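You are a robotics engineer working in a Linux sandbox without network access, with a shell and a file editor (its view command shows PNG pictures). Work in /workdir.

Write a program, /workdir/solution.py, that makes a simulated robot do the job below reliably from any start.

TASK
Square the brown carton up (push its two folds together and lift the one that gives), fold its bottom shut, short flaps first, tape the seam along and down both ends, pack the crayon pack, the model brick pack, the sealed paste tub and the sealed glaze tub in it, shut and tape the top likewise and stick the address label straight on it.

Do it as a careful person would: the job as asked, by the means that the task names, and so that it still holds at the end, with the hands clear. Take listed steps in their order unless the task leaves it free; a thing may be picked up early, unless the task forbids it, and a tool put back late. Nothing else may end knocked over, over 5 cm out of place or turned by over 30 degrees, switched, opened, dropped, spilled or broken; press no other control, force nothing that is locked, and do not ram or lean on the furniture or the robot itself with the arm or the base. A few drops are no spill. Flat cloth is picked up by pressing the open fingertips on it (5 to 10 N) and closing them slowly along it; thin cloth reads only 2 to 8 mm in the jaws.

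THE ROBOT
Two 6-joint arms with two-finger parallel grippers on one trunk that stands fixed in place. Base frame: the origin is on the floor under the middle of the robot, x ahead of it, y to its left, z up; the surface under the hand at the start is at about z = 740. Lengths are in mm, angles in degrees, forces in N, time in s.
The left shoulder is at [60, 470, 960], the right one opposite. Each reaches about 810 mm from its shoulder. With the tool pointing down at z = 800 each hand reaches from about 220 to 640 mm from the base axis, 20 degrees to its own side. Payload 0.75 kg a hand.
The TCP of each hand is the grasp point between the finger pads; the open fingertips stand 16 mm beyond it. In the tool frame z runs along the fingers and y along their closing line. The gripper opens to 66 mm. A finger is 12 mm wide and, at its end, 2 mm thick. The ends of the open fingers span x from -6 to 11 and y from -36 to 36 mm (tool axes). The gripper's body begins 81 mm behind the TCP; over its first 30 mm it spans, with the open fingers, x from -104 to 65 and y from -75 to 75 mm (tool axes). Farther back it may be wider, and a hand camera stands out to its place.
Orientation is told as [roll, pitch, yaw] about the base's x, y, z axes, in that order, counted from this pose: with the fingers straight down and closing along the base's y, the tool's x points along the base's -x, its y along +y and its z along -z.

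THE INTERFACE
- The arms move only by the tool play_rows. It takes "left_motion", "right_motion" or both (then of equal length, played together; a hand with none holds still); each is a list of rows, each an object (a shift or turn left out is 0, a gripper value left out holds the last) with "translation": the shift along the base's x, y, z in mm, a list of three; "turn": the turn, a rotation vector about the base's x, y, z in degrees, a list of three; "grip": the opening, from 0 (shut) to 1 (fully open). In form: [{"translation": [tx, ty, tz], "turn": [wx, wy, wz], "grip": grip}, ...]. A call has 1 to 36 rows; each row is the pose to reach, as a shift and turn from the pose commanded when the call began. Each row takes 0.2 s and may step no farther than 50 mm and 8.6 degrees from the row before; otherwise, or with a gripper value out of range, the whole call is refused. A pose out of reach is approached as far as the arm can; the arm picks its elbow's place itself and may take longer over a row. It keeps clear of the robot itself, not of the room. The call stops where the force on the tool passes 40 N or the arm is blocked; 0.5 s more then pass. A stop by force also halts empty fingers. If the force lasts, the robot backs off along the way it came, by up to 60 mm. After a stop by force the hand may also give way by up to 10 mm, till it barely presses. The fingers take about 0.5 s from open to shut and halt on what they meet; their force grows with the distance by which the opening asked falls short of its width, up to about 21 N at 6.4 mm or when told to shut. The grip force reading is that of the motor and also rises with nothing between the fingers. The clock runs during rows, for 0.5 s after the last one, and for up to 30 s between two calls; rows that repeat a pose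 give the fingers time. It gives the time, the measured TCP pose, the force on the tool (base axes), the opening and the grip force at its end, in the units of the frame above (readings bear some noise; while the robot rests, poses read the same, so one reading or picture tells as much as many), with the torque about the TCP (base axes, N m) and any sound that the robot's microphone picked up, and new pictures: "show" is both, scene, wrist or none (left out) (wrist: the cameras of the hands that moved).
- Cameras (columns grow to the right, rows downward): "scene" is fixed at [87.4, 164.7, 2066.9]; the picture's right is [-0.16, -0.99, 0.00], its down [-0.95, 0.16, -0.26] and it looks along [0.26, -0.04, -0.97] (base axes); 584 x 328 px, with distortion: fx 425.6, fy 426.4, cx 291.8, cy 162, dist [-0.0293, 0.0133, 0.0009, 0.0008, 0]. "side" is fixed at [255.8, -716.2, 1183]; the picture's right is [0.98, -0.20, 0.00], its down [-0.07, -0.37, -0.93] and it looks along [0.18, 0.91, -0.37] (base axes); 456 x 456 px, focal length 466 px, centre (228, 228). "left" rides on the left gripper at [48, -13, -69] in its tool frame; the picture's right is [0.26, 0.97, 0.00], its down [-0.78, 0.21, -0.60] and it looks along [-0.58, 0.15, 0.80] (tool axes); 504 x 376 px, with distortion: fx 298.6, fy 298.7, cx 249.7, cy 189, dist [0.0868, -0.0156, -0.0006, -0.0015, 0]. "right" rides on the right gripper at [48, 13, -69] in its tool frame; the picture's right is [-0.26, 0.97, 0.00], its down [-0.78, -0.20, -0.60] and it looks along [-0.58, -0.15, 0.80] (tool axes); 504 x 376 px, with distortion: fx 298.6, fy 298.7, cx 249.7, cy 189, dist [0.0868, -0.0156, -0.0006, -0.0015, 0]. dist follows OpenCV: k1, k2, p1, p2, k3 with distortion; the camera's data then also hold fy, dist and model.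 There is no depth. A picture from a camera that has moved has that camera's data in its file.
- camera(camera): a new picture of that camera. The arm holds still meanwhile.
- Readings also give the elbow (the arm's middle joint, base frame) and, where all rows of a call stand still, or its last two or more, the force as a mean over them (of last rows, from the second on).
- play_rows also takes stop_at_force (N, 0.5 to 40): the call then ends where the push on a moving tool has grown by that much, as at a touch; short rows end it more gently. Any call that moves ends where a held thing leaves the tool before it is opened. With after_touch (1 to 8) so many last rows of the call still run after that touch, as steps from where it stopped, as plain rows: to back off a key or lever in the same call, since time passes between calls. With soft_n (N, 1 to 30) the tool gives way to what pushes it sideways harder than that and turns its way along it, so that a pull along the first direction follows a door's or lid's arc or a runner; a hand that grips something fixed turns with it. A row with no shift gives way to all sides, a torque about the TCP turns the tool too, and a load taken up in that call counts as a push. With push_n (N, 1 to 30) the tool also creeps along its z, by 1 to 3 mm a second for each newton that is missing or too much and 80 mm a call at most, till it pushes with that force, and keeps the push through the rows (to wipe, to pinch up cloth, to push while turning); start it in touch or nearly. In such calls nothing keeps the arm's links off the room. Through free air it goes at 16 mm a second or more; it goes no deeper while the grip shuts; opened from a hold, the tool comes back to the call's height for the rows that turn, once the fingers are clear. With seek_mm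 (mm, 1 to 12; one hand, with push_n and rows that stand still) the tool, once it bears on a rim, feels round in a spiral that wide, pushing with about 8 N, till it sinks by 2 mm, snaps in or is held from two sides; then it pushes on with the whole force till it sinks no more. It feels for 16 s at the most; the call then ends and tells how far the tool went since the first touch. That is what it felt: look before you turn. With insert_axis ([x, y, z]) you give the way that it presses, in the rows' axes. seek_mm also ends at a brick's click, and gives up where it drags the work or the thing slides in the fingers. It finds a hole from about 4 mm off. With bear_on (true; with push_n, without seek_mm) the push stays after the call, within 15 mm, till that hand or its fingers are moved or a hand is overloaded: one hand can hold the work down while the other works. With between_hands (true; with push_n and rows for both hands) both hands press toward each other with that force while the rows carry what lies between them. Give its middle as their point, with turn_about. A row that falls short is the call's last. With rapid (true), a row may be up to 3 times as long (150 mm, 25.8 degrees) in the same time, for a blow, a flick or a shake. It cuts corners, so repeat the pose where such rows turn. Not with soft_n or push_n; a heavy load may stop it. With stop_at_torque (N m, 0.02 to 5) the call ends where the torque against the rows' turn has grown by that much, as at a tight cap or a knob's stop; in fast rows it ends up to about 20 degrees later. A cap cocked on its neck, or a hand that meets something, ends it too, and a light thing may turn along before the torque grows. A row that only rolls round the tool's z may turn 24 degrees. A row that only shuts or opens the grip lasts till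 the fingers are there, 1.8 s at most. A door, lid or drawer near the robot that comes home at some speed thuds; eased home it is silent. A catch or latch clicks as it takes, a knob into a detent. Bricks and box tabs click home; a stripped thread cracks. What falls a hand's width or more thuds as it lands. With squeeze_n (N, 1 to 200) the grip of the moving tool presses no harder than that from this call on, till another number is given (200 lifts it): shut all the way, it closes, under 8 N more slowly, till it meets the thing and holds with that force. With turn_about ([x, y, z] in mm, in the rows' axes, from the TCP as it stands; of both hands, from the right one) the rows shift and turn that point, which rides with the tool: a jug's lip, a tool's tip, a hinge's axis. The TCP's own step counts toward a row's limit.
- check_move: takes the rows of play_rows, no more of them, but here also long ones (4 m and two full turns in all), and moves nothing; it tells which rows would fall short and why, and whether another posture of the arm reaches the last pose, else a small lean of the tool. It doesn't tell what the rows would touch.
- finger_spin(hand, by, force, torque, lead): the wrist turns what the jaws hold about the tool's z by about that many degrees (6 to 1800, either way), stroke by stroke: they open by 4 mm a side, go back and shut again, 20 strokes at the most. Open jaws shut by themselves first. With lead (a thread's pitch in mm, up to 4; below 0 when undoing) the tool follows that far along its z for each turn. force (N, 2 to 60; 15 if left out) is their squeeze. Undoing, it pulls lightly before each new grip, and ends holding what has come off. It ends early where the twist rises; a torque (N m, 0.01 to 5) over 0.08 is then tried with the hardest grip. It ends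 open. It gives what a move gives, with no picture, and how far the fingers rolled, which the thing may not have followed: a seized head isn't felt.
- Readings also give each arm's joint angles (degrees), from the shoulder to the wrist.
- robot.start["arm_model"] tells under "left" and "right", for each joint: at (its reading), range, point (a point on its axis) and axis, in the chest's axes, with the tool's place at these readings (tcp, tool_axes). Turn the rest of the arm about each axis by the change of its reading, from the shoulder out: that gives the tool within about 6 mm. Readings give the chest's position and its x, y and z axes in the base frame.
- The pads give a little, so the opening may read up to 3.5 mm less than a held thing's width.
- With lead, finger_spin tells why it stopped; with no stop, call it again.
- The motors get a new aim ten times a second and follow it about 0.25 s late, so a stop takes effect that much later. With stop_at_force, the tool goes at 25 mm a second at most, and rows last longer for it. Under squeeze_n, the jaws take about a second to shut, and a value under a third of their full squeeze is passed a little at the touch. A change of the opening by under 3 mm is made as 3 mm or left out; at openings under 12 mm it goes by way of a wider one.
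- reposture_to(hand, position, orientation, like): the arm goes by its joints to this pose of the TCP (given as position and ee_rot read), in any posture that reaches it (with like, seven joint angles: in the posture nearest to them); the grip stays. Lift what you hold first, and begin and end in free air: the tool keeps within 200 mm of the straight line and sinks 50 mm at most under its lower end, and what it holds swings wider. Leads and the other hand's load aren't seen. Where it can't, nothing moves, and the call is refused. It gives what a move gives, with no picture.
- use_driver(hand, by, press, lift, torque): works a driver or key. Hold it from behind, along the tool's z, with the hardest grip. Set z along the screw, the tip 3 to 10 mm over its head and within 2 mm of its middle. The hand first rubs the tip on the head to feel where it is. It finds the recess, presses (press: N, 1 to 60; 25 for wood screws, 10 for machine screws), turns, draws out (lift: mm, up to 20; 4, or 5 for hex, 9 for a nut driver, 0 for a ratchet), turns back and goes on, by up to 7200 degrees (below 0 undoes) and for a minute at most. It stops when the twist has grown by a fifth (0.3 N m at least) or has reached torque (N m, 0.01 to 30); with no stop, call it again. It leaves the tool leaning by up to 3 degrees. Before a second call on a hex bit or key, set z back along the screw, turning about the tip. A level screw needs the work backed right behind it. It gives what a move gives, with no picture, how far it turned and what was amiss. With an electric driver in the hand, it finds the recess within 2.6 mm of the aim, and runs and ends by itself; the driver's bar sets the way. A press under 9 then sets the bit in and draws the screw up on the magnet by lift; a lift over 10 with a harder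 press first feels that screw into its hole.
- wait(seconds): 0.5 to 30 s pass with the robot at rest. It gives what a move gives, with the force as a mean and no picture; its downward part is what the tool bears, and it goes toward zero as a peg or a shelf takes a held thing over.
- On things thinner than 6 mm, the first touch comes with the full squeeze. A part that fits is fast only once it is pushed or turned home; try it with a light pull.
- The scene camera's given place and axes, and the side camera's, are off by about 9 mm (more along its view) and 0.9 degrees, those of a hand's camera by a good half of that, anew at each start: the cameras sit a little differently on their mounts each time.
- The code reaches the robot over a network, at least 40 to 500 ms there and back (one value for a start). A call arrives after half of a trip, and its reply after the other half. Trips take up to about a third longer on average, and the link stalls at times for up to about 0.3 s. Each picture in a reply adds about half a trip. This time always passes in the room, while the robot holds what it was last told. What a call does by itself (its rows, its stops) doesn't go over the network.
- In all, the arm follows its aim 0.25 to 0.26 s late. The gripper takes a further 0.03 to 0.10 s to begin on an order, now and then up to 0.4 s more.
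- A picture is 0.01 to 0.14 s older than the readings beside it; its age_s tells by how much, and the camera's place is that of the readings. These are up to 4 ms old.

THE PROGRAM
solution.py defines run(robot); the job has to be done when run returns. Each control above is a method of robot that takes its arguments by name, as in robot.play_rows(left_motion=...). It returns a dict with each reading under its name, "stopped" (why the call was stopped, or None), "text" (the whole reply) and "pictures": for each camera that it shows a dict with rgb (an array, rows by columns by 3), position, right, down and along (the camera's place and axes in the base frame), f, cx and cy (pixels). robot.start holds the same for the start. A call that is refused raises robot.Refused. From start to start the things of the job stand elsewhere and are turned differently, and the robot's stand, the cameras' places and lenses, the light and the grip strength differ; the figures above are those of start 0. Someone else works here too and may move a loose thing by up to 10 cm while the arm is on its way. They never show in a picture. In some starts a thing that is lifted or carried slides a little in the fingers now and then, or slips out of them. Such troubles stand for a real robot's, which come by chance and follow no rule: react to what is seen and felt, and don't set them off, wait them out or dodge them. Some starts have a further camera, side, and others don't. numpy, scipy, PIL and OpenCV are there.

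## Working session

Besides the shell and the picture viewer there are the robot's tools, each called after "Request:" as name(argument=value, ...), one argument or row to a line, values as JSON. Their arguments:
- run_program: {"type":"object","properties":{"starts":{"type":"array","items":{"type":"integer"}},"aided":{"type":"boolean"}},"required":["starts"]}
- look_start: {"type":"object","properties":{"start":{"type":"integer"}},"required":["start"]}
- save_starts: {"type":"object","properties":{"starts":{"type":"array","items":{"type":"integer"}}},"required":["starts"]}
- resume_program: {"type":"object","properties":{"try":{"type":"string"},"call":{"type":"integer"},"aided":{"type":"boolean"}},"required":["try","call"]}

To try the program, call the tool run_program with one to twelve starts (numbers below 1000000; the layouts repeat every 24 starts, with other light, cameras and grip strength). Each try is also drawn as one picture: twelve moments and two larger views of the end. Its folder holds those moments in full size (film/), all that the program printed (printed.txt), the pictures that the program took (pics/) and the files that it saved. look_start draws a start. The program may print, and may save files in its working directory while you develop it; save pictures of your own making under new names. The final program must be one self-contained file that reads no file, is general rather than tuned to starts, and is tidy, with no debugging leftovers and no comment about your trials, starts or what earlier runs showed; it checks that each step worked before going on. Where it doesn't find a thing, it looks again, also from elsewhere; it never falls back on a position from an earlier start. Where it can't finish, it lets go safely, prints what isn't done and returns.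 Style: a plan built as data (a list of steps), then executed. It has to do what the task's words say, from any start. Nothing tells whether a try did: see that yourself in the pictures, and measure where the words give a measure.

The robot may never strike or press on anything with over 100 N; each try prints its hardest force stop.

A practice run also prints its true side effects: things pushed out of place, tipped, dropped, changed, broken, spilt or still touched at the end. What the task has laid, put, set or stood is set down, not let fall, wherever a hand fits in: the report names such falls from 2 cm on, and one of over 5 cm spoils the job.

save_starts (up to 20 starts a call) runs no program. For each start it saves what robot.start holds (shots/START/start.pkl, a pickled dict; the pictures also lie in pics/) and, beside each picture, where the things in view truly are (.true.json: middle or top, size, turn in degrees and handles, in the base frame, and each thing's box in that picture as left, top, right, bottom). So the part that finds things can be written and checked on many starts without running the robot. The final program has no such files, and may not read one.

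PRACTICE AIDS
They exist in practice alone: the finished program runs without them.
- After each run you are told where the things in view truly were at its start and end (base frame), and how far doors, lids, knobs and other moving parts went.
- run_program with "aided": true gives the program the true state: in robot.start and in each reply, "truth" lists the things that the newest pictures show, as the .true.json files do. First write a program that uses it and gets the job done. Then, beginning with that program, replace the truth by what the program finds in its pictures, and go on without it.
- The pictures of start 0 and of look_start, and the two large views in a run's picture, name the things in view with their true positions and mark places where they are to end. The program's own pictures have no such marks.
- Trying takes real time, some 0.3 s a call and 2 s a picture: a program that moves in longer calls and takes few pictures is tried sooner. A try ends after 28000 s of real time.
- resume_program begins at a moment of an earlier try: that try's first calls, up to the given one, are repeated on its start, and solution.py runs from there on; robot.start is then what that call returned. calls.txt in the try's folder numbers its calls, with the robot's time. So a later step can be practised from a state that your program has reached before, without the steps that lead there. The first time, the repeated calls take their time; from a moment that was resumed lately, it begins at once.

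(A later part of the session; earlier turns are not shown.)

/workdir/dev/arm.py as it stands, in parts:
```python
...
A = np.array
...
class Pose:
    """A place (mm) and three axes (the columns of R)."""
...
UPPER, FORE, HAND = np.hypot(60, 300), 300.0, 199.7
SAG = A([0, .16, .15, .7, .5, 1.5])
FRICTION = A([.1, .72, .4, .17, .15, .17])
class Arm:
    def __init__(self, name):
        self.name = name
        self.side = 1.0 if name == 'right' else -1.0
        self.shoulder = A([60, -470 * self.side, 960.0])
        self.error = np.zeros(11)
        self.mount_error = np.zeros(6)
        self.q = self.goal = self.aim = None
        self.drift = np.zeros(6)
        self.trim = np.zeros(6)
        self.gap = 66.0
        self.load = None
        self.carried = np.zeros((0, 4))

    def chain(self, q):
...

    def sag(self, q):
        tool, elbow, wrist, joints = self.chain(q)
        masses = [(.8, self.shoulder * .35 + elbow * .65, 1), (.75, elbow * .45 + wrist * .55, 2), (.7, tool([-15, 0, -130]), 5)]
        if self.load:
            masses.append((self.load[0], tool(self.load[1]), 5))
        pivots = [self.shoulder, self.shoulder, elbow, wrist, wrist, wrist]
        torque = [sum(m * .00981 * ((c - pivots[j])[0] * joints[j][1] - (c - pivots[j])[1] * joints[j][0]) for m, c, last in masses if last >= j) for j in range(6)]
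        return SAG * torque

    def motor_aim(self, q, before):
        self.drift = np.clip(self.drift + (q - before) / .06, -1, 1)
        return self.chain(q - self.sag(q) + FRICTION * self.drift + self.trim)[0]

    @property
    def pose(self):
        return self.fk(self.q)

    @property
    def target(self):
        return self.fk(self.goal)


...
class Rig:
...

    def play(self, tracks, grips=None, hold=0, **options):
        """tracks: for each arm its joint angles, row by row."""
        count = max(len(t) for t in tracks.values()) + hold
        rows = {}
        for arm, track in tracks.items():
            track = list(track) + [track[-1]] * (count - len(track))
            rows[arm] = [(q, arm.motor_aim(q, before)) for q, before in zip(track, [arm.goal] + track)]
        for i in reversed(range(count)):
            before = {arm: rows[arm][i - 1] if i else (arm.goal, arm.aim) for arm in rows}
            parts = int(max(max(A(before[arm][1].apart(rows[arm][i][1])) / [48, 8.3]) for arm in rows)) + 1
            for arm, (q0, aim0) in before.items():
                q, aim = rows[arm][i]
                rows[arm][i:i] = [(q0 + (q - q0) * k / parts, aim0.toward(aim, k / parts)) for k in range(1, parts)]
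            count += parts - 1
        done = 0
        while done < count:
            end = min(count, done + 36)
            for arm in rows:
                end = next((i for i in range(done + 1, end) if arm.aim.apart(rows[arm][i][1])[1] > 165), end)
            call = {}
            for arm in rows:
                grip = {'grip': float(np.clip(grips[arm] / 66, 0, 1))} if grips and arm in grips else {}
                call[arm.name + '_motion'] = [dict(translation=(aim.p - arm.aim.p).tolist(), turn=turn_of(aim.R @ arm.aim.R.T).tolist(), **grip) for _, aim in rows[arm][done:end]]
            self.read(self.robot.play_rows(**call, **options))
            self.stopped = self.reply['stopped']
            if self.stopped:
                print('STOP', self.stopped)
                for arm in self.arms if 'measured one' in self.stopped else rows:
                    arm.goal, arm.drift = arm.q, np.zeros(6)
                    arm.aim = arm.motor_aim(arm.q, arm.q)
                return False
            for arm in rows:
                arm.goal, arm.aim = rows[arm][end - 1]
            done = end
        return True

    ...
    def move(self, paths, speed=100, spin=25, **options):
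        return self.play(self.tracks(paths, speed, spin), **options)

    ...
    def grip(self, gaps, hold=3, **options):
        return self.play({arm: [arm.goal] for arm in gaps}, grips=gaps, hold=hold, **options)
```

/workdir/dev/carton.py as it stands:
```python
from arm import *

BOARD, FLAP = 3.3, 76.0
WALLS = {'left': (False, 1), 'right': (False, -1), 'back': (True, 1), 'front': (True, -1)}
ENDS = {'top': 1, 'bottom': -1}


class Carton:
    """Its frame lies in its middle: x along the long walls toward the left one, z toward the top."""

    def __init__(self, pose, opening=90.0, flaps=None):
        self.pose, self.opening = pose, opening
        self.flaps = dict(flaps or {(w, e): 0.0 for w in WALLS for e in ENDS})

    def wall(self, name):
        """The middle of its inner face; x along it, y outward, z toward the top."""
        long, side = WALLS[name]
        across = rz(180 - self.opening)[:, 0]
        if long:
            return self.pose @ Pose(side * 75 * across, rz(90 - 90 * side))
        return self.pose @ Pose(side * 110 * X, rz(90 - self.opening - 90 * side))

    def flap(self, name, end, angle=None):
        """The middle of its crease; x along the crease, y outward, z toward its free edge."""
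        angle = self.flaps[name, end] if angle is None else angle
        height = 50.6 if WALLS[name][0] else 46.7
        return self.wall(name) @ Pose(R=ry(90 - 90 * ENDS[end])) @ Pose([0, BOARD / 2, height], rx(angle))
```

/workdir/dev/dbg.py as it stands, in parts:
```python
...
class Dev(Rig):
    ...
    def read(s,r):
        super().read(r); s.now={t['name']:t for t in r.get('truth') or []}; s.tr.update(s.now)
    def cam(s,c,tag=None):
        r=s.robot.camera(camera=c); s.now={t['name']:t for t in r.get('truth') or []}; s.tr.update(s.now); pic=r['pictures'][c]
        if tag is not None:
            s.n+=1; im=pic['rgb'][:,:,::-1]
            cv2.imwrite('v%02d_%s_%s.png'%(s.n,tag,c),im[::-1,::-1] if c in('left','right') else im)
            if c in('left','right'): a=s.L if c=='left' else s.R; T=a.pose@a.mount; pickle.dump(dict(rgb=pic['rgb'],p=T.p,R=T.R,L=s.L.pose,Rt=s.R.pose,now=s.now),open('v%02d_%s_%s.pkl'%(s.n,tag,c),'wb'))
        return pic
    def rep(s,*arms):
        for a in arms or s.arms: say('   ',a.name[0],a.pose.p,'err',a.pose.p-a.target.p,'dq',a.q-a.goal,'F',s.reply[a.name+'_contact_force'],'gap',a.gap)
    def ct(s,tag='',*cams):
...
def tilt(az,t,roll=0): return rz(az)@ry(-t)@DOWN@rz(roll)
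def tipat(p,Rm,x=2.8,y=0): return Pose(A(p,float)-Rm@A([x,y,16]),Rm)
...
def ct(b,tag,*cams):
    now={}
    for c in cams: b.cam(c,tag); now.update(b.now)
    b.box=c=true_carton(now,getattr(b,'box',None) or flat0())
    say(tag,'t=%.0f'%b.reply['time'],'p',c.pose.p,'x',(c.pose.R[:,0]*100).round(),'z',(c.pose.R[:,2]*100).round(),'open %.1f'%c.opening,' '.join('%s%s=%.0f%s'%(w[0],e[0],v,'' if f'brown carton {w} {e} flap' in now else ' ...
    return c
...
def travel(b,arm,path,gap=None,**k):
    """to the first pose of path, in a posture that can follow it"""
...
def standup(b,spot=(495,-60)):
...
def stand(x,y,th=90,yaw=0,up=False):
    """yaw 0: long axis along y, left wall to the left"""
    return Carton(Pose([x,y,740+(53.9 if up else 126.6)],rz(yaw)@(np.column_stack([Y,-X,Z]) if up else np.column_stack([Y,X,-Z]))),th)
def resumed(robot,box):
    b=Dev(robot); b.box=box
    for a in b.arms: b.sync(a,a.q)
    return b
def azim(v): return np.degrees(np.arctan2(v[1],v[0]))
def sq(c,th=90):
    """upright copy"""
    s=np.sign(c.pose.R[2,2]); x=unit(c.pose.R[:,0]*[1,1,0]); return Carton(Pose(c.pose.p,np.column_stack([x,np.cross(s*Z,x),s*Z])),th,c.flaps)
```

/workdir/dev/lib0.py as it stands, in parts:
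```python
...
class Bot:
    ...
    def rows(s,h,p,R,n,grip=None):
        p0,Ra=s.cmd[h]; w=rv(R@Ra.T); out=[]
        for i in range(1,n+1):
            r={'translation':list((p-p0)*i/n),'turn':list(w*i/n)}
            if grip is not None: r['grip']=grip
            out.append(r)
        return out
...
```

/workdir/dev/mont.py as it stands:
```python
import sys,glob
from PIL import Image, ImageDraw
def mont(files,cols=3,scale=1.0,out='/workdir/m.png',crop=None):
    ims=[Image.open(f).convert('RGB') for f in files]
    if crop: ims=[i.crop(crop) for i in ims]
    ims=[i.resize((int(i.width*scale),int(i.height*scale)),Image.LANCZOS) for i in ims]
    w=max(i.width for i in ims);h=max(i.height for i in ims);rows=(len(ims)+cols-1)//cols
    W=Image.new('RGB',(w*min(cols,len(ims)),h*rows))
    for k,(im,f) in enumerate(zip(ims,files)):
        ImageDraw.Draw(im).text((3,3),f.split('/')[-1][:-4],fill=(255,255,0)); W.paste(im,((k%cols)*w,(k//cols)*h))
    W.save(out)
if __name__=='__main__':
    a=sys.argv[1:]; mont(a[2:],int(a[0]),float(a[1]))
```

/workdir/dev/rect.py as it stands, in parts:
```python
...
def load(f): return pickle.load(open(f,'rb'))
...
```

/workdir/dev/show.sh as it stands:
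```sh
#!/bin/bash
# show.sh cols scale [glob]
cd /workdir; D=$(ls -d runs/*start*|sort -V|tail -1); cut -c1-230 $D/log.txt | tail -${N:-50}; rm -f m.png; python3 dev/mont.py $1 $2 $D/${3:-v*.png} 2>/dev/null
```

```bash
cd /workdir; bash dev/show.sh 5 0.7 'v*side.png' | cut -c1-140 | sed 's/ F \[.*//'
```

```text
free t=85 p [424.5 -44.6 866.3] x [ -1. 100.   0.] z [   0.    0. -100.] open 76.4 lt=0 lb=1 rt=0? rb=1 bt=1 bb=-1 ft=0? fb=-0 rms 0.3
  travel l 1 [ 38.  22.  78.  19.  70. 121.] [ 46.  35.  66.  16.  65. 129.] clear 26 ('left', 'bottom')
  travel r 2 [ 25.  12.  92.  28.  66. 111.] [ 35.  25.  84.  27.  58. 118.] clear 22 ('right', 'bottom')
76_0 t=92 p [425.7 -44.  866.4] x [ -3. 100.  -0.] z [  -0.   -0. -100.] open 76.1 lt=0 lb=2 rt=-0 rb=1 bt=1? bb=-1 ft=0? fb=-0 rms 0.3
    l [413.1  84.8 985.4] err [0.1 1.8 1. ] dq [-0.1 -0.3  0.3 -0.1  0.  -0. ]
    r [ 436.8 -173.4  984.3] err [ 0.8 -1.4 -0.1] dq [-0.2 -0.1  0.1 -0.1 -0.1  0.1]
75_15 t=94 p [425.  -44.4 866.4] x [-41.  91.  -0.] z [   0.   -0. -100.] open 64.3 lt=0 lb=2 rt=-0 rb=2 bt=1? bb=-1 ft=0? fb=-0 rms 0.2
    l [411.2  70.3 983.2] err [ 1.8  1.7 -0.2] dq [-0.2  0.1 -0.1 -0.2  0.1  0. ]
    r [ 440.9 -160.3  983.4] err [ 1.3 -2.7 -0. ] dq [-0.3 -0.2  0.3 -0.1 -0.3  0.2]
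85_30 t=95 p [429.3 -44.  866.4] x [-64.  77.  -0.] z [  -0.   -0. -100.] open 47.9 lt=0 lb=2 rt=-0 rb=2 bt=1? bb=-1 ft=0? fb=-0 rms 0.3
    l [412.2  54.2 979. ] err [2.6 2.3 0.4] dq [-0.4  0.1 -0.3 -0.1  0.4 -0.1]
    r [ 440.4 -143.   977.9] err [ 1.  -2.  -0.7] dq [-0.1 -0.   0.1 -0.3 -0.1  0.1]
90_50 t=96 p [427.4 -44.4 866.4] x [-77.  64.   0.] z [   0.    0. -100.] open 36.3 lt=0 lb=2 rt=-0 rb=2 bt=1? bb=-1 ft=0? fb=-0 rms 0.3
    l [414.1  37.9 967.1] err [2.3 3.5 0.4] dq [-0.4 -0.3  0.4  0.1 -0.  -0. ]
    r [ 438.2 -125.6  967.5] err [ 1.  -2.1  0.8] dq [-0.2 -0.3  0.2 -0.1 -0.1 -0. ]
90_70 t=98 p [426.9 -45.1 866.4] x [-81.  58.   0.] z [  -0.    0. -100.] open 30.5 lt=0 lb=2 rt=-0 rb=2 bt=1? bb=-1 ft=0? fb=-0 rms 0.2
    l [415.   25.4 953.1] err [3.1 2.2 3.1] dq [-0.4 -0.1 -0.3 -0.1  0.3  0.2]
    r [ 440.6 -117.1  951. ] err [ 3.5 -4.8  1. ] dq [-0.7 -0.1  0.  -0.   0.2 -0. ]
90_90 t=99 p [427.  -45.7 866.4] x [-82.  57.   0.] z [  -0.    0. -100.] open 26.1 lt=0 lb=2 rt=-0 rb=2 bt=1? bb=-1 ft=0? fb=-0 rms 0.2
    l [414.3  19.8 933.5] err [2.4 1.5 3.2] dq [-0.3 -0.2 -0.1  0.1  0.1  0.1]
    r [ 441.7 -112.5  932.1] err [ 4.7 -5.1  1.7] dq [-0.8 -0.3  0.3  0.2 -0.3 -0.4]
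90_105 t=100 p [427.7 -45.7 866.2] x [-82.  57.   0.] z [  -0.    0. -100.] open 24.4 lt=0 lb=2 rt=-0 rb=2 bt=1? bb=-1 ft=0? fb=-0 rms 0.3
    l [414.6  18.1 926.7] err [ 2.7 -1.1 11.5] dq [-0.2 -0.9 -0.3  0.3 -0.1  0.3]
    r [ 442.8 -110.5  927.5] err [ 5.7 -2.1 12.3] dq [-0.7 -0.9 -0.7  0.2  0.5  0. ]
90_90 t=102 p [425.5 -44.  869. ] x [-82.  57.  -0.] z [   0.   -0. -100.] open 25.8 lt=0 lb=2 rt=-0 rb=2 bt=1? bb=-1 ft=0? fb=-0 rms 0.3
    l [413.1  21.2 929.8] err [ 1.2  3.  -0.5] dq [-0.3 -0.2  0.5 -0.1 -0.1 -0.3]
    r [ 439.7 -110.7  930.6] err [ 2.7 -3.3  0.3] dq [-0.4 -0.1 -0.  -0.2  0.1  0.3]
90_70 t=103 p [423.9 -44.6 884.2] x [-82.  57.  -1.] z [  -0.   -1. -100.] open 28.7 lt=0 lb=2 rt=-0 rb=2 bt=1? bb=-1 ft=0? fb=-0 rms 0.3
    l [412.1  24.9 945.6] err [ 0.2  1.7 -4.3] dq [-0.1  0.1  0.5 -0.2 -0.3 -0. ]
    r [ 438.4 -113.9  948. ] err [ 1.3 -1.6 -2. ] dq [-0.1  0.1  0.2 -0.3 -0.3 -0. ]
90_50 t=104 p [423.6 -44.1 894.2] x [-82.  57.  -0.] z [  -0.   -0. -100.] open 36.7 lt=0 lb=2 rt=-0 rb=2 bt=1? bb=-1 ft=0? fb=-0 rms 0.3
    l [411.4  34.7 962.8] err [-0.4  0.3 -3.9] dq [ 0.1  0.3  0.2 -0.2 -0.1  0.2]
    r [ 438.1 -123.7  964. ] err [ 0.8 -0.2 -2.6] dq [ 0.   0.2  0.1 -0.2 -0.3  0.2]
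90_30 t=106 p [422.6 -56.5 874. ] x [-79.  61.  -5.] z [ -2. -10. -99.] open 47.0 lt=0 lb=1 rt=-0 rb=1 bt=1? bb=-1 ft=0? fb=-0 rms 0.3
    l [411.2  49.3 978.2] err [-0.4 -1.4 -0.4] dq [ 0.2  0.2 -0.3 -0.2  0.1  0.3]
    r [ 438.3 -139.8  976.4] err [ 0.9  0.1 -2.2] dq [ 0.1  0.4 -0.2 -0.4  0.  -0.1]
90_0 t=108 p [421.9 -69.8 866.4] x [-81.  58.  -0.] z [  -0.   -0. -100.] open 47.9 lt=0 lb=1 rt=-0 rb=1 bt=1? bb=-1 ft=0? fb=-0 rms 0.3
    l [411.1  81.  983.5] err [-0.2  0.7 -0.9] dq [ 0.1 -0.   0.1 -0.3  0.   0.2]
    r [ 438.3 -169.8  984.3] err [ 0.7 -0.3 -0. ] dq [-0.   0.2 -0.3 -0.3  0.3 -0. ]
end t=108 p [421.9 -69.8 866.4] x [-81.  58.  -0.] z [  -0.   -0. -100.] open 47.9 lt=0 lb=1 rt=-0 rb=1 bt=1? bb=-1 ft=0? fb=-0 rms 0.3
```

View /workdir/m.png

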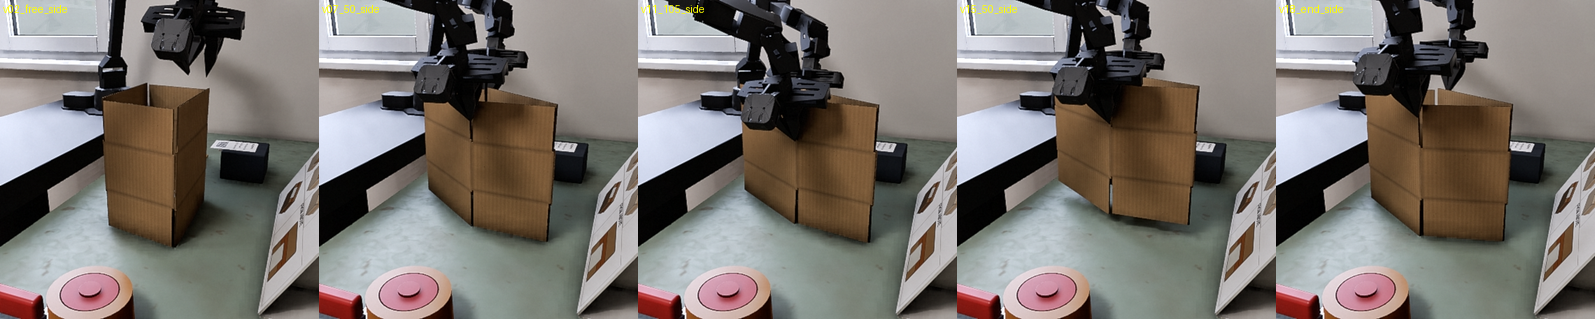

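```bash
cd /workdir; cat > solution.py <<'E'
import sys; sys.path.insert(0,'/workdir/dev')
from dbg import *
def run(robot):
    b=resumed(robot,stand(424,-58)); L,R=b.arms
    b.move({L:L.target+[0,60,12],R:R.target+[0,0,15]},speed=50); c=b.ct('free','scene')
    def boxat(th):
        k=Carton(c.pose,th); k.pose=k.pose+(c.wall('back').p-k.wall('back').p); return k
    def P(th): return tipat(boxat(th).flap('left','bottom',3)([0,4,30]),tilt(-90-max(0,th-110)*-.8,30,180))
    for top,hold in((120,0),(120,0),(120,28),(120,28),(150,0),(150,28)):
        b.move({L:[P(th) for th in range(70,top+1,10)]},speed=60); b.ct('at%d'%top,'scene')
        if hold: b.read(robot.wait(seconds=hold)); b.ct('  held','scene')
        b.move({L:[P(th) for th in range(top,49,-10)]},speed=60); b.ct('    rest','scene')
    b.read(robot.wait(seconds=28)); b.ct('later','scene','side')
E
```

```text
(no output)
```

Request:
resume_program(
  try="026_start22",
  call=66,
  aided=true,
)

```text
start 22: the program ran to its end; ended at 245 s after 37 calls; force stops 0; side effects: carton back bottom is still touched; picture: runs/028_start22/film.png
truly, at the start (base frame, mm): crayon pack middle [305.0, 290.0, 758.0], turned -90.0 degrees; brown carton inside top [350.0, -10.0, 818.0], turned -90.0 degrees; model brick pack middle [395.0, 200.0, 765.0], turned -90.0 degrees; sealed paste tub middle [395.0, 310.0, 768.0], turned -90.0 degrees; sealed glaze tub middle [305.0, 182.0, 767.0], turned -90.0 degrees; address label middle [529.0, 245.0, 815.0], turned -90.0 degrees; label feeder middle [555.0, 245.0, 777.0], turned -90.0 degrees; brown carton left bottom flap middle [310.0, 25.0, 748.0], turned to 0.0 degrees (shut 90.0, open 0.0); brown carton front bottom flap middle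 [306.0, -10.0, 742.0], turned to 0.0 degrees (shut 90.0, open 0.0); brown carton left wall middle [395.0, 25.0, 748.0], turned to 2.0 degrees (shut 90.0, open 0.0); order parts board middle [350.0, 250.0, 744.0], turned -90.0 degrees; brown carton back wall middle [395.0, -160.0, 751.0], turned to 178.0 degrees (shut 90.0, open 0.0); brown carton back bottom flap middle [306.0, -160.0, 751.0], turned to 0.0 degrees (shut 90.0, open 0.0); brown carton left top flap middle [480.0, 25.0, 748.0], turned to 0.0 degrees (shut 90.0, open 0.0); brown carton front top flap middle [484.0, -10.0, 742.0], turned to 0.0 degrees (shut 90.0, open 0.0); brown carton right bottom flap middle [310.0, -195.0, 744.0], turned to -0.0 degrees (shut 90.0, open 0.0)
truly, at the end (base frame, mm): brown carton middle [350.0, -65.0, 882.0], turned -90.0 degrees; crayon pack middle [305.0, 290.0, 758.0], turned -90.0 degrees; brown carton inside top [427.0, -64.0, 925.0], turned -90.0 degrees; model brick pack middle [395.0, 200.0, 765.0], turned -90.0 degrees; sealed paste tub middle [395.0, 310.0, 768.0], turned -90.0 degrees; sealed glaze tub middle [305.0, 182.0, 767.0], turned -90.0 degrees; address label middle [529.0, 245.0, 815.0], turned -90.0 degrees; brown carton back bottom flap middle [506.0, -60.0, 968.0], turned to -2.0 degrees (shut 90.0, open 0.0); brown carton left bottom flap middle [428.0, 49.0, 964.0], turned to 1.4 degrees (shut 90.0, open 0.0); brown carton left wall middle [426.0, 48.0, 879.0], turned to 90.8 degrees (shut 90.0, open 0.0); brown carton back wall middle [503.0, -62.0, 879.0], turned to 89.2 degrees (shut 90.0, open 0.0); brown carton right bottom flap middle [429.0, -173.0, 968.0], turned to 1.1 degrees (shut 90.0, open 0.0); brown carton front bottom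 flap middle [351.0, -64.0, 971.0], turned to -0.1 degrees (shut 90.0, open 0.0); brown carton right wall middle [427.0, -175.0, 883.0], turned to 90.8 degrees (shut 90.0, open 0.0); brown carton left top flap middle [424.0, 47.0, 794.0], turned to 0.4 degrees (shut 90.0, open 0.0); brown carton back top flap middle [501.0, -63.0, 791.0], turned to 0.7 degrees (shut 90.0, open 0.0)
truly, parts that move: brown carton left bottom flap turns from 90 (shut) to 0 (open) degrees: 0 at the start, 0 to 5.6 on the way, 1.4 at the end; brown carton front bottom flap turns from 90 (shut) to 0 (open) degrees: 0 at the start, -0.2 to 0 on the way, -0.1 at the end; brown carton left wall turns from 90 (shut) to 0 (open) degrees: 2 at the start, 2 to 135 on the way, 90.8 at the end; brown carton back wall turns from 90 (shut) to 0 (open) degrees: 178 at the start, 45 to 178 on the way, 89.2 at the end; brown carton back bottom flap turns from 90 (shut) to 0 (open) degrees: 0 at the start, -2.4 to 0 on the way, -2 at the end; brown carton left top flap turns from 90 (shut) to 0 (open) degrees: 0 at the start, 0 to 0.5 on the way, 0.4 at the end; brown carton front top flap turns from 90 (shut) to 0 (open) degrees: 0 at the start, 0 to 0.7 on the way, 0.6 at the end; brown carton right bottom flap turns from 90 (shut) to 0 (open) degrees: -0 at the start, -0 to 1.3 on the way, 1.1 at the end
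```

```bash
cd /workdir; bash dev/show.sh 5 0.7 'v*side.png' | cut -c1-140 | sed 's/ F \[.*//'
```

```text
free t=80 p [427.3 -43.1 885.3] x [ -0. 100.  -0.] z [  -2.   -0. -100.] open 76.8 lt=0 lb=2 rt=0? rb=1 bt=1 bb=-2 ft=0? fb=-0 rms 0.3
at120 t=84 p [437.7 -97.4 884.3] x [ -0. 100.  -1.] z [  -1.   -1. -100.] open 114.2 lt=0 lb=4 rt=0? rb=1 bt=1 bb=-2 ft=0? fb=-0 rms 0.3
    rest t=88 p [429.4 -45.6 884.1] x [ -1. 100.  -1.] z [  -1.   -1. -100.] open 76.8 lt=0 lb=2 rt=0? rb=1 bt=1 bb=-2 ft=0? fb=-0 rms 0.3
at120 t=91 p [437.8 -96.8 884.2] x [ -0. 100.  -1.] z [  -1.   -1. -100.] open 113.9 lt=0 lb=3 rt=0? rb=1 bt=1 bb=-2 ft=0? fb=-0 rms 0.3
    rest t=95 p [429.6 -45.6 883.9] x [ -1. 100.  -1.] z [  -1.   -1. -100.] open 76.8 lt=0 lb=2 rt=0? rb=1 bt=1 bb=-2 ft=0? fb=-0 rms 0.3
at120 t=99 p [438.1 -96.7 884. ] x [ -0. 100.  -1.] z [  -1.   -1. -100.] open 113.8 lt=0 lb=4 rt=0? rb=1 bt=1 bb=-2 ft=0? fb=-0 rms 0.3
  held t=127 p [439.4 -98.7 882. ] x [ -0. 100.  -2.] z [  -1.   -2. -100.] open 114.1 lt=0 lb=4 rt=0? rb=1 bt=1 bb=-2 ft=0? fb=-0 rms 0.2
    rest t=131 p [429.5 -46.1 881.5] x [ -1. 100.  -1.] z [  -1.   -1. -100.] open 76.7 lt=0 lb=2 rt=0? rb=1 bt=1 bb=-2 ft=0? fb=-0 rms 0.3
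at120 t=135 p [437.4 -96.5 881.8] x [ -0. 100.  -1.] z [  -1.   -1. -100.] open 113.2 lt=0 lb=4 rt=0? rb=1 bt=1 bb=-2 ft=0? fb=-0 rms 0.3
  held t=163 p [438.9 -98.5 881.1] x [ -0. 100.  -2.] z [  -1.   -2. -100.] open 113.7 lt=0 lb=4 rt=0? rb=1 bt=1 bb=-2 ft=0? fb=-0 rms 0.2
    rest t=167 p [429.4 -46.3 880.5] x [ -1. 100.  -2.] z [  -2.   -2. -100.] open 76.6 lt=0 lb=2 rt=0? rb=1 bt=1 bb=-2 ft=0? fb=-0 rms 0.3
at150 t=172 p [ 458.6 -125.5  880.6] x [  1. 100.  -2.] z [  -0.   -2. -100.] open 135.0 lt=0 lb=6 rt=0? rb=1 bt=1 bb=-2 ft=1 fb=-0 rms 0.3
    rest t=177 p [428.2 -56.6 880.2] x [ -1. 100.  -2.] z [  -1.   -2. -100.] open 84.7 lt=0 lb=2 rt=0? rb=1 bt=1 bb=-2 ft=1? fb=-0 rms 0.3
at150 t=182 p [ 458.6 -126.1  881. ] x [  1. 100.  -2.] z [  -1.   -2. -100.] open 135.0 lt=0 lb=5 rt=0? rb=1 bt=1 bb=-2 ft=1? fb=-0 rms 0.3
  held t=210 p [ 459.9 -126.9  880.5] x [  2. 100.  -2.] z [  -1.   -2. -100.] open 135.0 lt=0 lb=5 rt=0? rb=1 bt=1 bb=-2 ft=1 fb=-0 rms 0.3
    rest t=215 p [428.  -64.5 880.6] x [ -0. 100.  -2.] z [  -2.   -2. -100.] open 90.9 lt=0 lb=2 rt=0? rb=1 bt=1 bb=-2 ft=1? fb=-0 rms 0.3
later t=244 p [426.6 -63.4 880.9] x [ -1. 100.  -2.] z [  -2.   -2. -100.] open 90.8 lt=0 lb=1 rt=0? rb=1 bt=1 bb=-2 ft=1? fb=-0 rms 0.3
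```

```bash
cd /workdir
tail -1 runs/028_start22/calls.txt; cat > solution.py <<'E'
import sys; sys.path.insert(0,'/workdir/dev')
from dbg import *
def run(robot):
    b=resumed(robot,stand(424,-58)); L,R=b.arms; c=b.ct('hang','scene')
    b.move({R:R.target+[0,0,867-c.pose.p[2]],L:L.target+[0,30,60]},speed=50); b.grip({R:30}); b.move({R:R.target@Pose([0,0,-70])},speed=50); c=b.ct('free','scene','side')
    az=azim(c.pose.R[:,0])
    def P(w,a,out=6): return tipat(sq(c).flap(w,'bottom',a)([0,out,60]),tilt(az+(180 if w=='left' else 0),22,180))
    for arm,w in((L,'left'),(R,'right')): b.travel(arm,[P(w,0,30),P(w,0),P(w,90)],gap=60)
    for a in(0,10,20,30,50,70,90,70,50,30,10):
        b.move({L:P('left',a),R:P('right',a)},speed=50); b.ct('%d'%a,'scene'); b.rep()
        if a in(50,90): b.cam('side','%d'%a)
        if a==90: b.read(robot.wait(seconds=10))
        assert abs(b.box.opening-90)<20
    b.ct('end','side')
E
```

```text
103 244.5 s camera
```

Request:
resume_program(
  try="028_start22",
  call=102,
  aided=true,
)

```text
start 22: the program ran to its end; ended at 284 s after 40 calls; force stops 0; side effects: none; picture: runs/029_start22/film.png
truly, at the start (base frame, mm): crayon pack middle [305.0, 290.0, 758.0], turned -90.0 degrees; brown carton inside top [350.0, -10.0, 818.0], turned -90.0 degrees; model brick pack middle [395.0, 200.0, 765.0], turned -90.0 degrees; sealed paste tub middle [395.0, 310.0, 768.0], turned -90.0 degrees; sealed glaze tub middle [305.0, 182.0, 767.0], turned -90.0 degrees; address label middle [529.0, 245.0, 815.0], turned -90.0 degrees; label feeder middle [555.0, 245.0, 777.0], turned -90.0 degrees; brown carton left bottom flap middle [310.0, 25.0, 748.0], turned to 0.0 degrees (shut 90.0, open 0.0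); brown carton front bottom flap middle [306.0, -10.0, 742.0], turned to 0.0 degrees (shut 90.0, open 0.0); brown carton left wall middle [395.0, 25.0, 748.0], turned to 2.0 degrees (shut 90.0, open 0.0); order parts board middle [350.0, 250.0, 744.0], turned -90.0 degrees; brown carton back wall middle [395.0, -160.0, 751.0], turned to 178.0 degrees (shut 90.0, open 0.0); brown carton back bottom flap middle [306.0, -160.0, 751.0], turned to 0.0 degrees (shut 90.0, open 0.0); brown carton left top flap middle [480.0, 25.0, 748.0], turned to 0.0 degrees (shut 90.0, open 0.0); brown carton front top flap middle [484.0, -10.0, 742.0], turned to 0.0 degrees (shut 90.0, open 0.0); brown carton right bottom flap middle [310.0, -195.0, 744.0], turned to -0.0 degrees (shut 90.0, open 0.0)
truly, at the end (base frame, mm): brown carton middle [343.0, -64.0, 866.0], turned -89.0 degrees; crayon pack middle [305.0, 290.0, 758.0], turned -90.0 degrees; brown carton inside top [419.0, -63.0, 911.0], turned -89.0 degrees; model brick pack middle [395.0, 200.0, 765.0], turned -90.0 degrees; sealed paste tub middle [395.0, 310.0, 768.0], turned -90.0 degrees; sealed glaze tub middle [305.0, 182.0, 767.0], turned -90.0 degrees; address label middle [529.0, 245.0, 815.0], turned -90.0 degrees; brown carton left bottom flap middle [418.0, 20.0, 939.0], turned to 46.5 degrees (shut 90.0, open 0.0); brown carton right bottom flap middle [421.0, -147.0, 938.0], turned to 50.0 degrees (shut 90.0, open 0.0); brown carton right wall middle [421.0, -176.0, 866.0], turned to 88.8 degrees (shut 90.0, open 0.0); brown carton left wall middle [418.0, 47.0, 866.0], turned to 88.8 degrees (shut 90.0, open 0.0); brown carton back bottom flap middle [497.0, -65.0, 955.0], turned to -1.3 degrees (shut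 90.0, open 0.0); brown carton front bottom flap middle [343.0, -64.0, 955.0], turned to -0.1 degrees (shut 90.0, open 0.0); brown carton back wall middle [496.0, -65.0, 866.0], turned to 91.2 degrees (shut 90.0, open 0.0); brown carton right top flap middle [421.0, -176.0, 782.0], turned to -0.0 degrees (shut 90.0, open 0.0); brown carton back top flap middle [496.0, -65.0, 778.0], turned to -0.0 degrees (shut 90.0, open 0.0)
truly, parts that move: brown carton left bottom flap turns from 90 (shut) to 0 (open) degrees: 0 at the start, 0 to 80.5 on the way, 46.5 at the end; brown carton front bottom flap turns from 90 (shut) to 0 (open) degrees: 0 at the start, -0.2 to 0 on the way, -0.1 at the end; brown carton left wall turns from 90 (shut) to 0 (open) degrees: 2 at the start, 2 to 135 on the way, 88.8 at the end; brown carton back wall turns from 90 (shut) to 0 (open) degrees: 178 at the start, 45 to 178 on the way, 91.2 at the end; brown carton back bottom flap turns from 90 (shut) to 0 (open) degrees: 0 at the start, -2.4 to 0 on the way, -1.3 at the end; brown carton left top flap turns from 90 (shut) to 0 (open) degrees: 0 at the start, 0 to 0.5 on the way, 0.4 at the end; brown carton front top flap turns from 90 (shut) to 0 (open) degrees: 0 at the start, 0 to 0.6 on the way, 0.6 at the end; brown carton right bottom flap turns from 90 (shut) to 0 (open) degrees: -0 at the start, -0 to 85.9 on the way, 50 at the end
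```

```bash
cd /workdir; bash dev/show.sh 5 0.7 'v*side.png' | cut -c1-140 | sed 's/ F \[.*//'
```

```text
hang t=246 p [426.1 -64.  881.4] x [ -1. 100.  -2.] z [  -2.   -2. -100.] open 90.8 lt=0 lb=1 rt=0? rb=1 bt=1 bb=-2 ft=0? fb=-0 rms 0.3
free t=252 p [425.5 -64.2 866.3] x [ -1. 100.   0.] z [   0.    0. -100.] open 90.3 lt=0 lb=1 rt=0? rb=1 bt=1 bb=-1 ft=0? fb=-0 rms 0.2
  travel l 1 [ 40.  27.  69.  15.  75. 126.] [ 48.  44.  50.  13.  75. 134.] clear 26 ('left', 'bottom')
  travel r 2 [ 25.  10.  93.  25.  67. 112.] [ 35.  22.  87.  24.  59. 120.] clear 25 ('right', 'bottom')
0 t=260 p [425.5 -64.  866.4] x [ -1. 100.   0.] z [  -0.    0. -100.] open 90.3 lt=0 lb=1 rt=-0 rb=1 bt=1? bb=-1 ft=0? fb=-0 rms 0.2
    l [424.9  63.5 988.1] err [0.  1.4 1.3] dq [-0.2 -0.3  0.3  0.3 -0.  -0.5]
    r [ 425.6 -191.2  985.4] err [-0.5 -0.7 -1.5] dq [-0.1  0.   0.2  0.  -0.  -0.2]
10 t=261 p [425.6 -63.5 866.4] x [ -0. 100.   0.] z [  -0.    0. -100.] open 90.2 lt=0 lb=6 rt=-0 rb=6 bt=1? bb=-1 ft=0? fb=-0 rms 0.2
    l [428.6  56.8 987.3] err [3.7 5.3 0.3] dq [-0.5 -0.3  0.4 -0.4 -0.1 -0.2]
    r [ 429.4 -185.3  986.7] err [ 3.2 -5.3 -0.3] dq [-0.7 -0.2  0.2 -0.3 -0.2 -0.5]
20 t=262 p [425.6 -63.5 866.5] x [ -0. 100.   0.] z [  -0.    0. -100.] open 90.2 lt=0 lb=12 rt=-0 rb=12 bt=1? bb=-1 ft=0? fb=-0 rms 0.3
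    l [433.1  50.4 986.4] err [8.1 9.3 1.1] dq [-1.1 -0.3  0.3 -0.3  0.1 -0.6]
    r [ 431.3 -178.7  985.5] err [ 5.2 -9.2  0.2] dq [-1.1 -0.2  0.1 -0.5  0.2 -0.8]
30 t=263 p [425.6 -63.5 866.4] x [ -0. 100.   0.] z [  -0.    0. -100.] open 90.2 lt=0 lb=20 rt=-0 rb=20 bt=1? bb=-1 ft=0? fb=-0 rms 0.2
    l [434.5  41.7 983.7] err [ 9.4 10.5  1.9] dq [-1.3 -0.2 -0.  -0.3  0.5 -0.6]
    r [ 434.  -170.4  982. ] err [  8.  -10.8   0.2] dq [-1.4 -0.  -0.2 -0.6  0.3 -0.9]
50 t=264 p [425.3 -63.5 866.4] x [ -0. 100.   0.] z [   0.    0. -100.] open 90.2 lt=0 lb=40 rt=-0 rb=41 bt=1? bb=-1 ft=0? fb=-0 rms 0.2
    l [435.1  23.  973. ] err [10.   9.1  3. ] dq [-1.3 -0.  -0.6 -0.1  0.7 -0.5]
    r [ 433.4 -151.8  970.7] err [ 7.5 -9.4  0.7] dq [-1.2 -0.1 -0.1 -0.6  0.2 -0.3]
70 t=266 p [425.3 -63.5 866.4] x [ -0. 100.  -0.] z [   0.   -0. -100.] open 90.2 lt=0 lb=59 rt=-0 rb=60 bt=0 bb=-1 ft=0? fb=-0 rms 0.2
    l [435.2   9.2 958.2] err [10.   7.5  5.2] dq [-1.1 -0.2 -0.7 -0.4  0.5  0. ]
    r [ 433.7 -138.3  955.4] err [ 7.8 -8.1  2.4] dq [-1.2 -0.2 -0.1 -0.4 -0.  -0.5]
90 t=267 p [422.8 -63.5 866.3] x [ -0. 100.  -0.] z [  -0.   -0. -100.] open 90.2 lt=0 lb=78 rt=-0 rb=84 bt=-0 bb=-1 ft=0? fb=-0 rms 0.2
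    l [432.4   1.6 940.8] err [7.1 5.6 8. ] dq [-0.8 -1.   0.4 -0.  -0.4  0.2]
    r [ 431.2 -130.7  935.2] err [ 5.4 -6.3  2.4] dq [-0.8 -0.3  0.  -0.4  0.  -0.2]
70 t=280 p [420.4 -63.4 866.4] x [ -1. 100.   0.] z [   0.    0. -100.] open 89.3 lt=0 lb=64 rt=-0 rb=63 bt=-0 bb=-1 ft=0? fb=-0 rms 0.2
    l [428.7   4.1 952.3] err [ 3.6  2.4 -0.7] dq [-0.3  0.4 -0.7 -0.2  0.5 -0.1]
    r [ 428.2 -132.   953.4] err [ 2.3 -1.9  0.4] dq [-0.4  0.  -0.1  0.   0.1 -0.1]
50 t=281 p [419.5 -64.5 866.5] x [ -2. 100.   0.] z [  -0.    0. -100.] open 88.8 lt=0 lb=48 rt=-0 rb=50 bt=-0 bb=-1 ft=0? fb=-0 rms 0.2
    l [425.4  13.6 967.7] err [ 0.3 -0.3 -2.3] dq [ 0.1  0.3 -0.2 -0.3  0.1  0.3]
    r [ 427.  -141.7  971.1] err [1.1 0.7 1.1] dq [ 0.  -0.  -0.2 -0.  -0.2  0. ]
30 t=283 p [419.5 -64.5 866.4] x [ -2. 100.  -0.] z [  -0.   -0. -100.] open 88.8 lt=0 lb=46 rt=-0 rb=50 bt=-0? bb=-1 ft=0? fb=-0 rms 0.2
    l [426.3  30.1 980.8] err [ 1.2 -1.2 -1. ] dq [ 0.   0.4 -0.5 -0.  -0.   0.1]
    r [ 425.9 -159.2  980.7] err [-0.1  0.4 -1.1] dq [ 0.1  0.   0.2 -0.1 -0.3  0.2]
10 t=284 p [419.5 -64.5 866.4] x [ -2. 100.  -0.] z [  -0.   -0. -100.] open 88.8 lt=0 lb=46 rt=-0 rb=50 bt=-0? bb=-1 ft=0? fb=-0 rms 0.2
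    l [424.2  51.  985.6] err [-0.7 -0.5 -1.3] dq [ 0.1  0.1  0.1 -0.1 -0.1  0.2]
    r [ 426.4 -178.8  985.6] err [ 0.3  1.2 -1.4] dq [ 0.1  0.2 -0.1 -0.  -0.1  0.3]
end t=284 p [419.5 -64.5 866.4] x [ -2. 100.  -0.] z [  -0.   -0. -100.] open 88.8 lt=0 lb=46 rt=-0 rb=50 bt=-0? bb=-1 ft=0? fb=-0 rms 0.2
```

View /workdir/m.png

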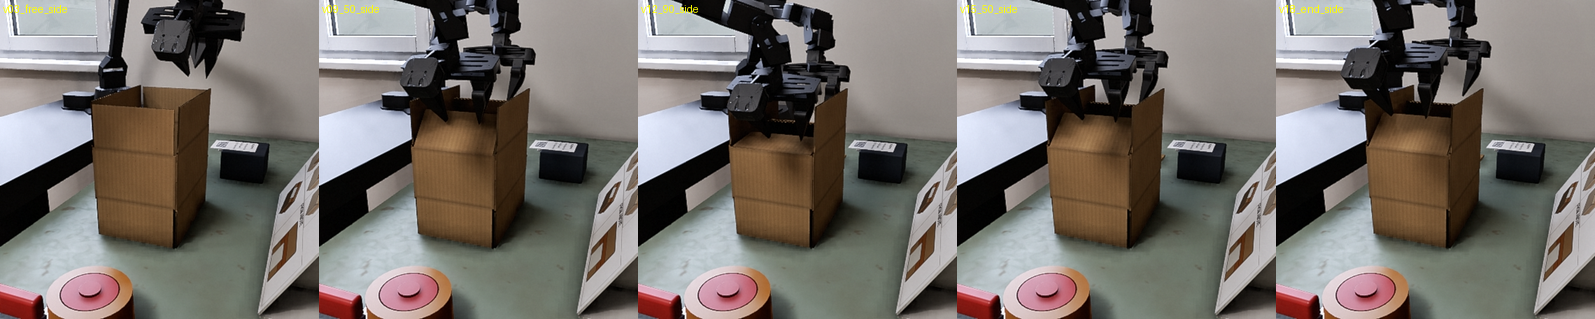

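```bash
cd /workdir
python3 - <<'E'
s=open('/workdir/dev/arm.py').read()
s=s.replace("SAG = A([0, .16, .15, .7, .5, 1.5])","GIVE = A([.69, .16, .15, .7, .5, 1.5])")
old=s[s.index("    def sag(self, q):"):s.index("    @property\n    def pose")]
new='''    def sag(self, q, force=np.zeros(3)):
        """How far the joints give under the arm's weight, its load and a force that it exerts."""
        tool, elbow, wrist, joints = self.chain(q)
        loads = [(-7.8 * Z, self.shoulder * .35 + elbow * .65, 1), (-7.4 * Z, elbow * .45 + wrist * .55, 2),
                 (-6.9 * Z, tool([-15, 0, -130]), 5), (-force, tool(self.point), 5)]
        if self.load:
            loads.append((-9.81 * self.load[0] * Z, tool(self.load[1]), 5))
        pivots = A([self.shoulder, self.shoulder, elbow, wrist, wrist, wrist])
        torque = sum((np.cross(at - pivots, f) * joints).sum(1) * (np.arange(6) <= last) for f, at, last in loads)
        return GIVE * torque / 1000

    def motor_aim(self, q, before, force=None):
        self.drift = np.clip(self.drift + (q - before) / .06, -1, 1)
        return self.chain(q - self.sag(q, self.force if force is None else force) + FRICTION * self.drift + self.trim)[0]

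'''
s=s.replace(old,new).replace("        self.load = None\n","        self.load = None\n        self.force, self.point = np.zeros(3), A([2.8, 0, 16])\n")
s=s.replace("def play(self, tracks, grips=None, hold=0, **options):","def play(self, tracks, grips=None, hold=0, forces=None, **options):")
s=s.replace("""            track = list(track) + [track[-1]] * (count - len(track))
            rows[arm] = [(q, arm.motor_aim(q, before)) for q, before in zip(track, [arm.goal] + track)]
""","""            track = list(track) + [track[-1]] * (count - len(track))
            given = np.vstack([arm.force, (forces or {}).get(arm, arm.force)])
            at = np.arange(1, count + 1) / (count - hold) * (len(given) - 1)
            ramp = np.column_stack([np.interp(at, range(len(given)), f) for f in given.T])
            rows[arm] = [(q, arm.motor_aim(q, before, f)) for q, before, f in zip(track, [arm.goal] + track, ramp)]
            arm.force = given[-1]
""")
s=s.replace("arm.goal, arm.drift = arm.q, np.zeros(6)","arm.goal, arm.drift, arm.force = arm.q, np.zeros(6), np.zeros(3)")
open('/workdir/dev/arm.py','w').write(s)
E
tail -1 runs/029_start22/calls.txt; cat > solution.py <<'E'
import sys; sys.path.insert(0,'/workdir/dev')
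from dbg import *
def run(robot):
    b=resumed(robot,stand(424,-58)); L,R=b.arms; c=b.ct('start','scene','side')
    az=azim(c.pose.R[:,0]); W={L:'left',R:'right'}
    def P(arm,a,r,t,out=2): return tipat(sq(c).flap(W[arm],'bottom',a)([0,out,r]),tilt(az+(180 if arm is L else 0),t,180),7)
    def go(a,r,t,f=1,out=2): b.move({m:P(m,a,r,t,out) for m in b.arms},speed=40,forces={m:-sq(c).flap(W[m],'bottom',a).R[:,1]*330/r*f for m in b.arms})
    go(35,40,20,0); go(50,40,18,0)
    for a,r,t in((70,36,16),(90,32,12),(105,30,10),(115,28,10),(125,28,10),(135,28,10)):
        go(a,r,t); b.ct('%d'%a,'scene'); b.rep()
    b.read(robot.wait(seconds=4)); b.ct('held','side')
    go(100,30,12,0); go(70,35,15,0); b.ct('off','scene'); go(10,60,22,0); b.ct('end','side','scene')
E
```

```text
142 284.3 s camera
```

Request:
resume_program(
  try="029_start22",
  call=141,
  aided=true,
)

```text
start 22: the program ran to its end; ended at 305 s after 26 calls; force stops 0; side effects: none; picture: runs/030_start22/film.png
truly, at the start (base frame, mm): crayon pack middle [305.0, 290.0, 758.0], turned -90.0 degrees; brown carton inside top [350.0, -10.0, 818.0], turned -90.0 degrees; model brick pack middle [395.0, 200.0, 765.0], turned -90.0 degrees; sealed paste tub middle [395.0, 310.0, 768.0], turned -90.0 degrees; sealed glaze tub middle [305.0, 182.0, 767.0], turned -90.0 degrees; address label middle [529.0, 245.0, 815.0], turned -90.0 degrees; label feeder middle [555.0, 245.0, 777.0], turned -90.0 degrees; brown carton left bottom flap middle [310.0, 25.0, 748.0], turned to 0.0 degrees (shut 90.0, open 0.0); brown carton front bottom flap middle [306.0, -10.0, 742.0], turned to 0.0 degrees (shut 90.0, open 0.0); brown carton left wall middle [395.0, 25.0, 748.0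], turned to 2.0 degrees (shut 90.0, open 0.0); order parts board middle [350.0, 250.0, 744.0], turned -90.0 degrees; brown carton back wall middle [395.0, -160.0, 751.0], turned to 178.0 degrees (shut 90.0, open 0.0); brown carton back bottom flap middle [306.0, -160.0, 751.0], turned to 0.0 degrees (shut 90.0, open 0.0); brown carton left top flap middle [480.0, 25.0, 748.0], turned to 0.0 degrees (shut 90.0, open 0.0); brown carton front top flap middle [484.0, -10.0, 742.0], turned to 0.0 degrees (shut 90.0, open 0.0); brown carton right bottom flap middle [310.0, -195.0, 744.0], turned to -0.0 degrees (shut 90.0, open 0.0)
truly, at the end (base frame, mm): brown carton middle [344.0, -66.0, 866.0], turned -89.0 degrees; crayon pack middle [305.0, 290.0, 758.0], turned -90.0 degrees; brown carton inside top [420.0, -64.0, 911.0], turned -89.0 degrees; model brick pack middle [395.0, 200.0, 765.0], turned -90.0 degrees; sealed paste tub middle [395.0, 310.0, 768.0], turned -90.0 degrees; sealed glaze tub middle [305.0, 182.0, 767.0], turned -90.0 degrees; address label middle [529.0, 245.0, 815.0], turned -90.0 degrees; brown carton right bottom flap middle [423.0, -141.0, 926.0], turned to 69.9 degrees (shut 90.0, open 0.0); brown carton left bottom flap middle [418.0, 10.0, 925.0], turned to 72.7 degrees (shut 90.0, open 0.0); brown carton right wall middle [423.0, -177.0, 866.0], turned to 88.9 degrees (shut 90.0, open 0.0); brown carton left wall middle [418.0, 46.0, 866.0], turned to 88.9 degrees (shut 90.0, open 0.0); brown carton front bottom flap middle [343.0, -66.0, 955.0], turned to -0.7 degrees (shut 90.0, open 0.0); brown carton back bottom flap middle [498.0, -65.0, 955.0], turned to -1.3 degrees (shut 90.0, open 0.0); brown carton back wall middle [497.0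, -65.0, 866.0], turned to 91.1 degrees (shut 90.0, open 0.0); brown carton right top flap middle [423.0, -177.0, 782.0], turned to -0.0 degrees (shut 90.0, open 0.0); brown carton left top flap middle [418.0, 46.0, 782.0], turned to 0.4 degrees (shut 90.0, open 0.0)
truly, parts that move: brown carton left bottom flap turns from 90 (shut) to 0 (open) degrees: 0 at the start, 0 to 123.2 on the way, 72.7 at the end; brown carton front bottom flap turns from 90 (shut) to 0 (open) degrees: 0 at the start, -0.7 to 0 on the way, -0.7 at the end; brown carton left wall turns from 90 (shut) to 0 (open) degrees: 2 at the start, 2 to 90.8 on the way, 88.9 at the end; brown carton back wall turns from 90 (shut) to 0 (open) degrees: 178 at the start, 89.2 to 178 on the way, 91.1 at the end; brown carton back bottom flap turns from 90 (shut) to 0 (open) degrees: 0 at the start, -2.1 to 0 on the way, -1.3 at the end; brown carton left top flap turns from 90 (shut) to 0 (open) degrees: 0 at the start, 0 to 0.4 on the way, 0.4 at the end; brown carton front top flap turns from 90 (shut) to 0 (open) degrees: 0 at the start, 0 to 0.6 on the way, 0.6 at the end; brown carton right bottom flap turns from 90 (shut) to 0 (open) degrees: -0 at the start, -0 to 118.6 on the way, 69.9 at the end
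```

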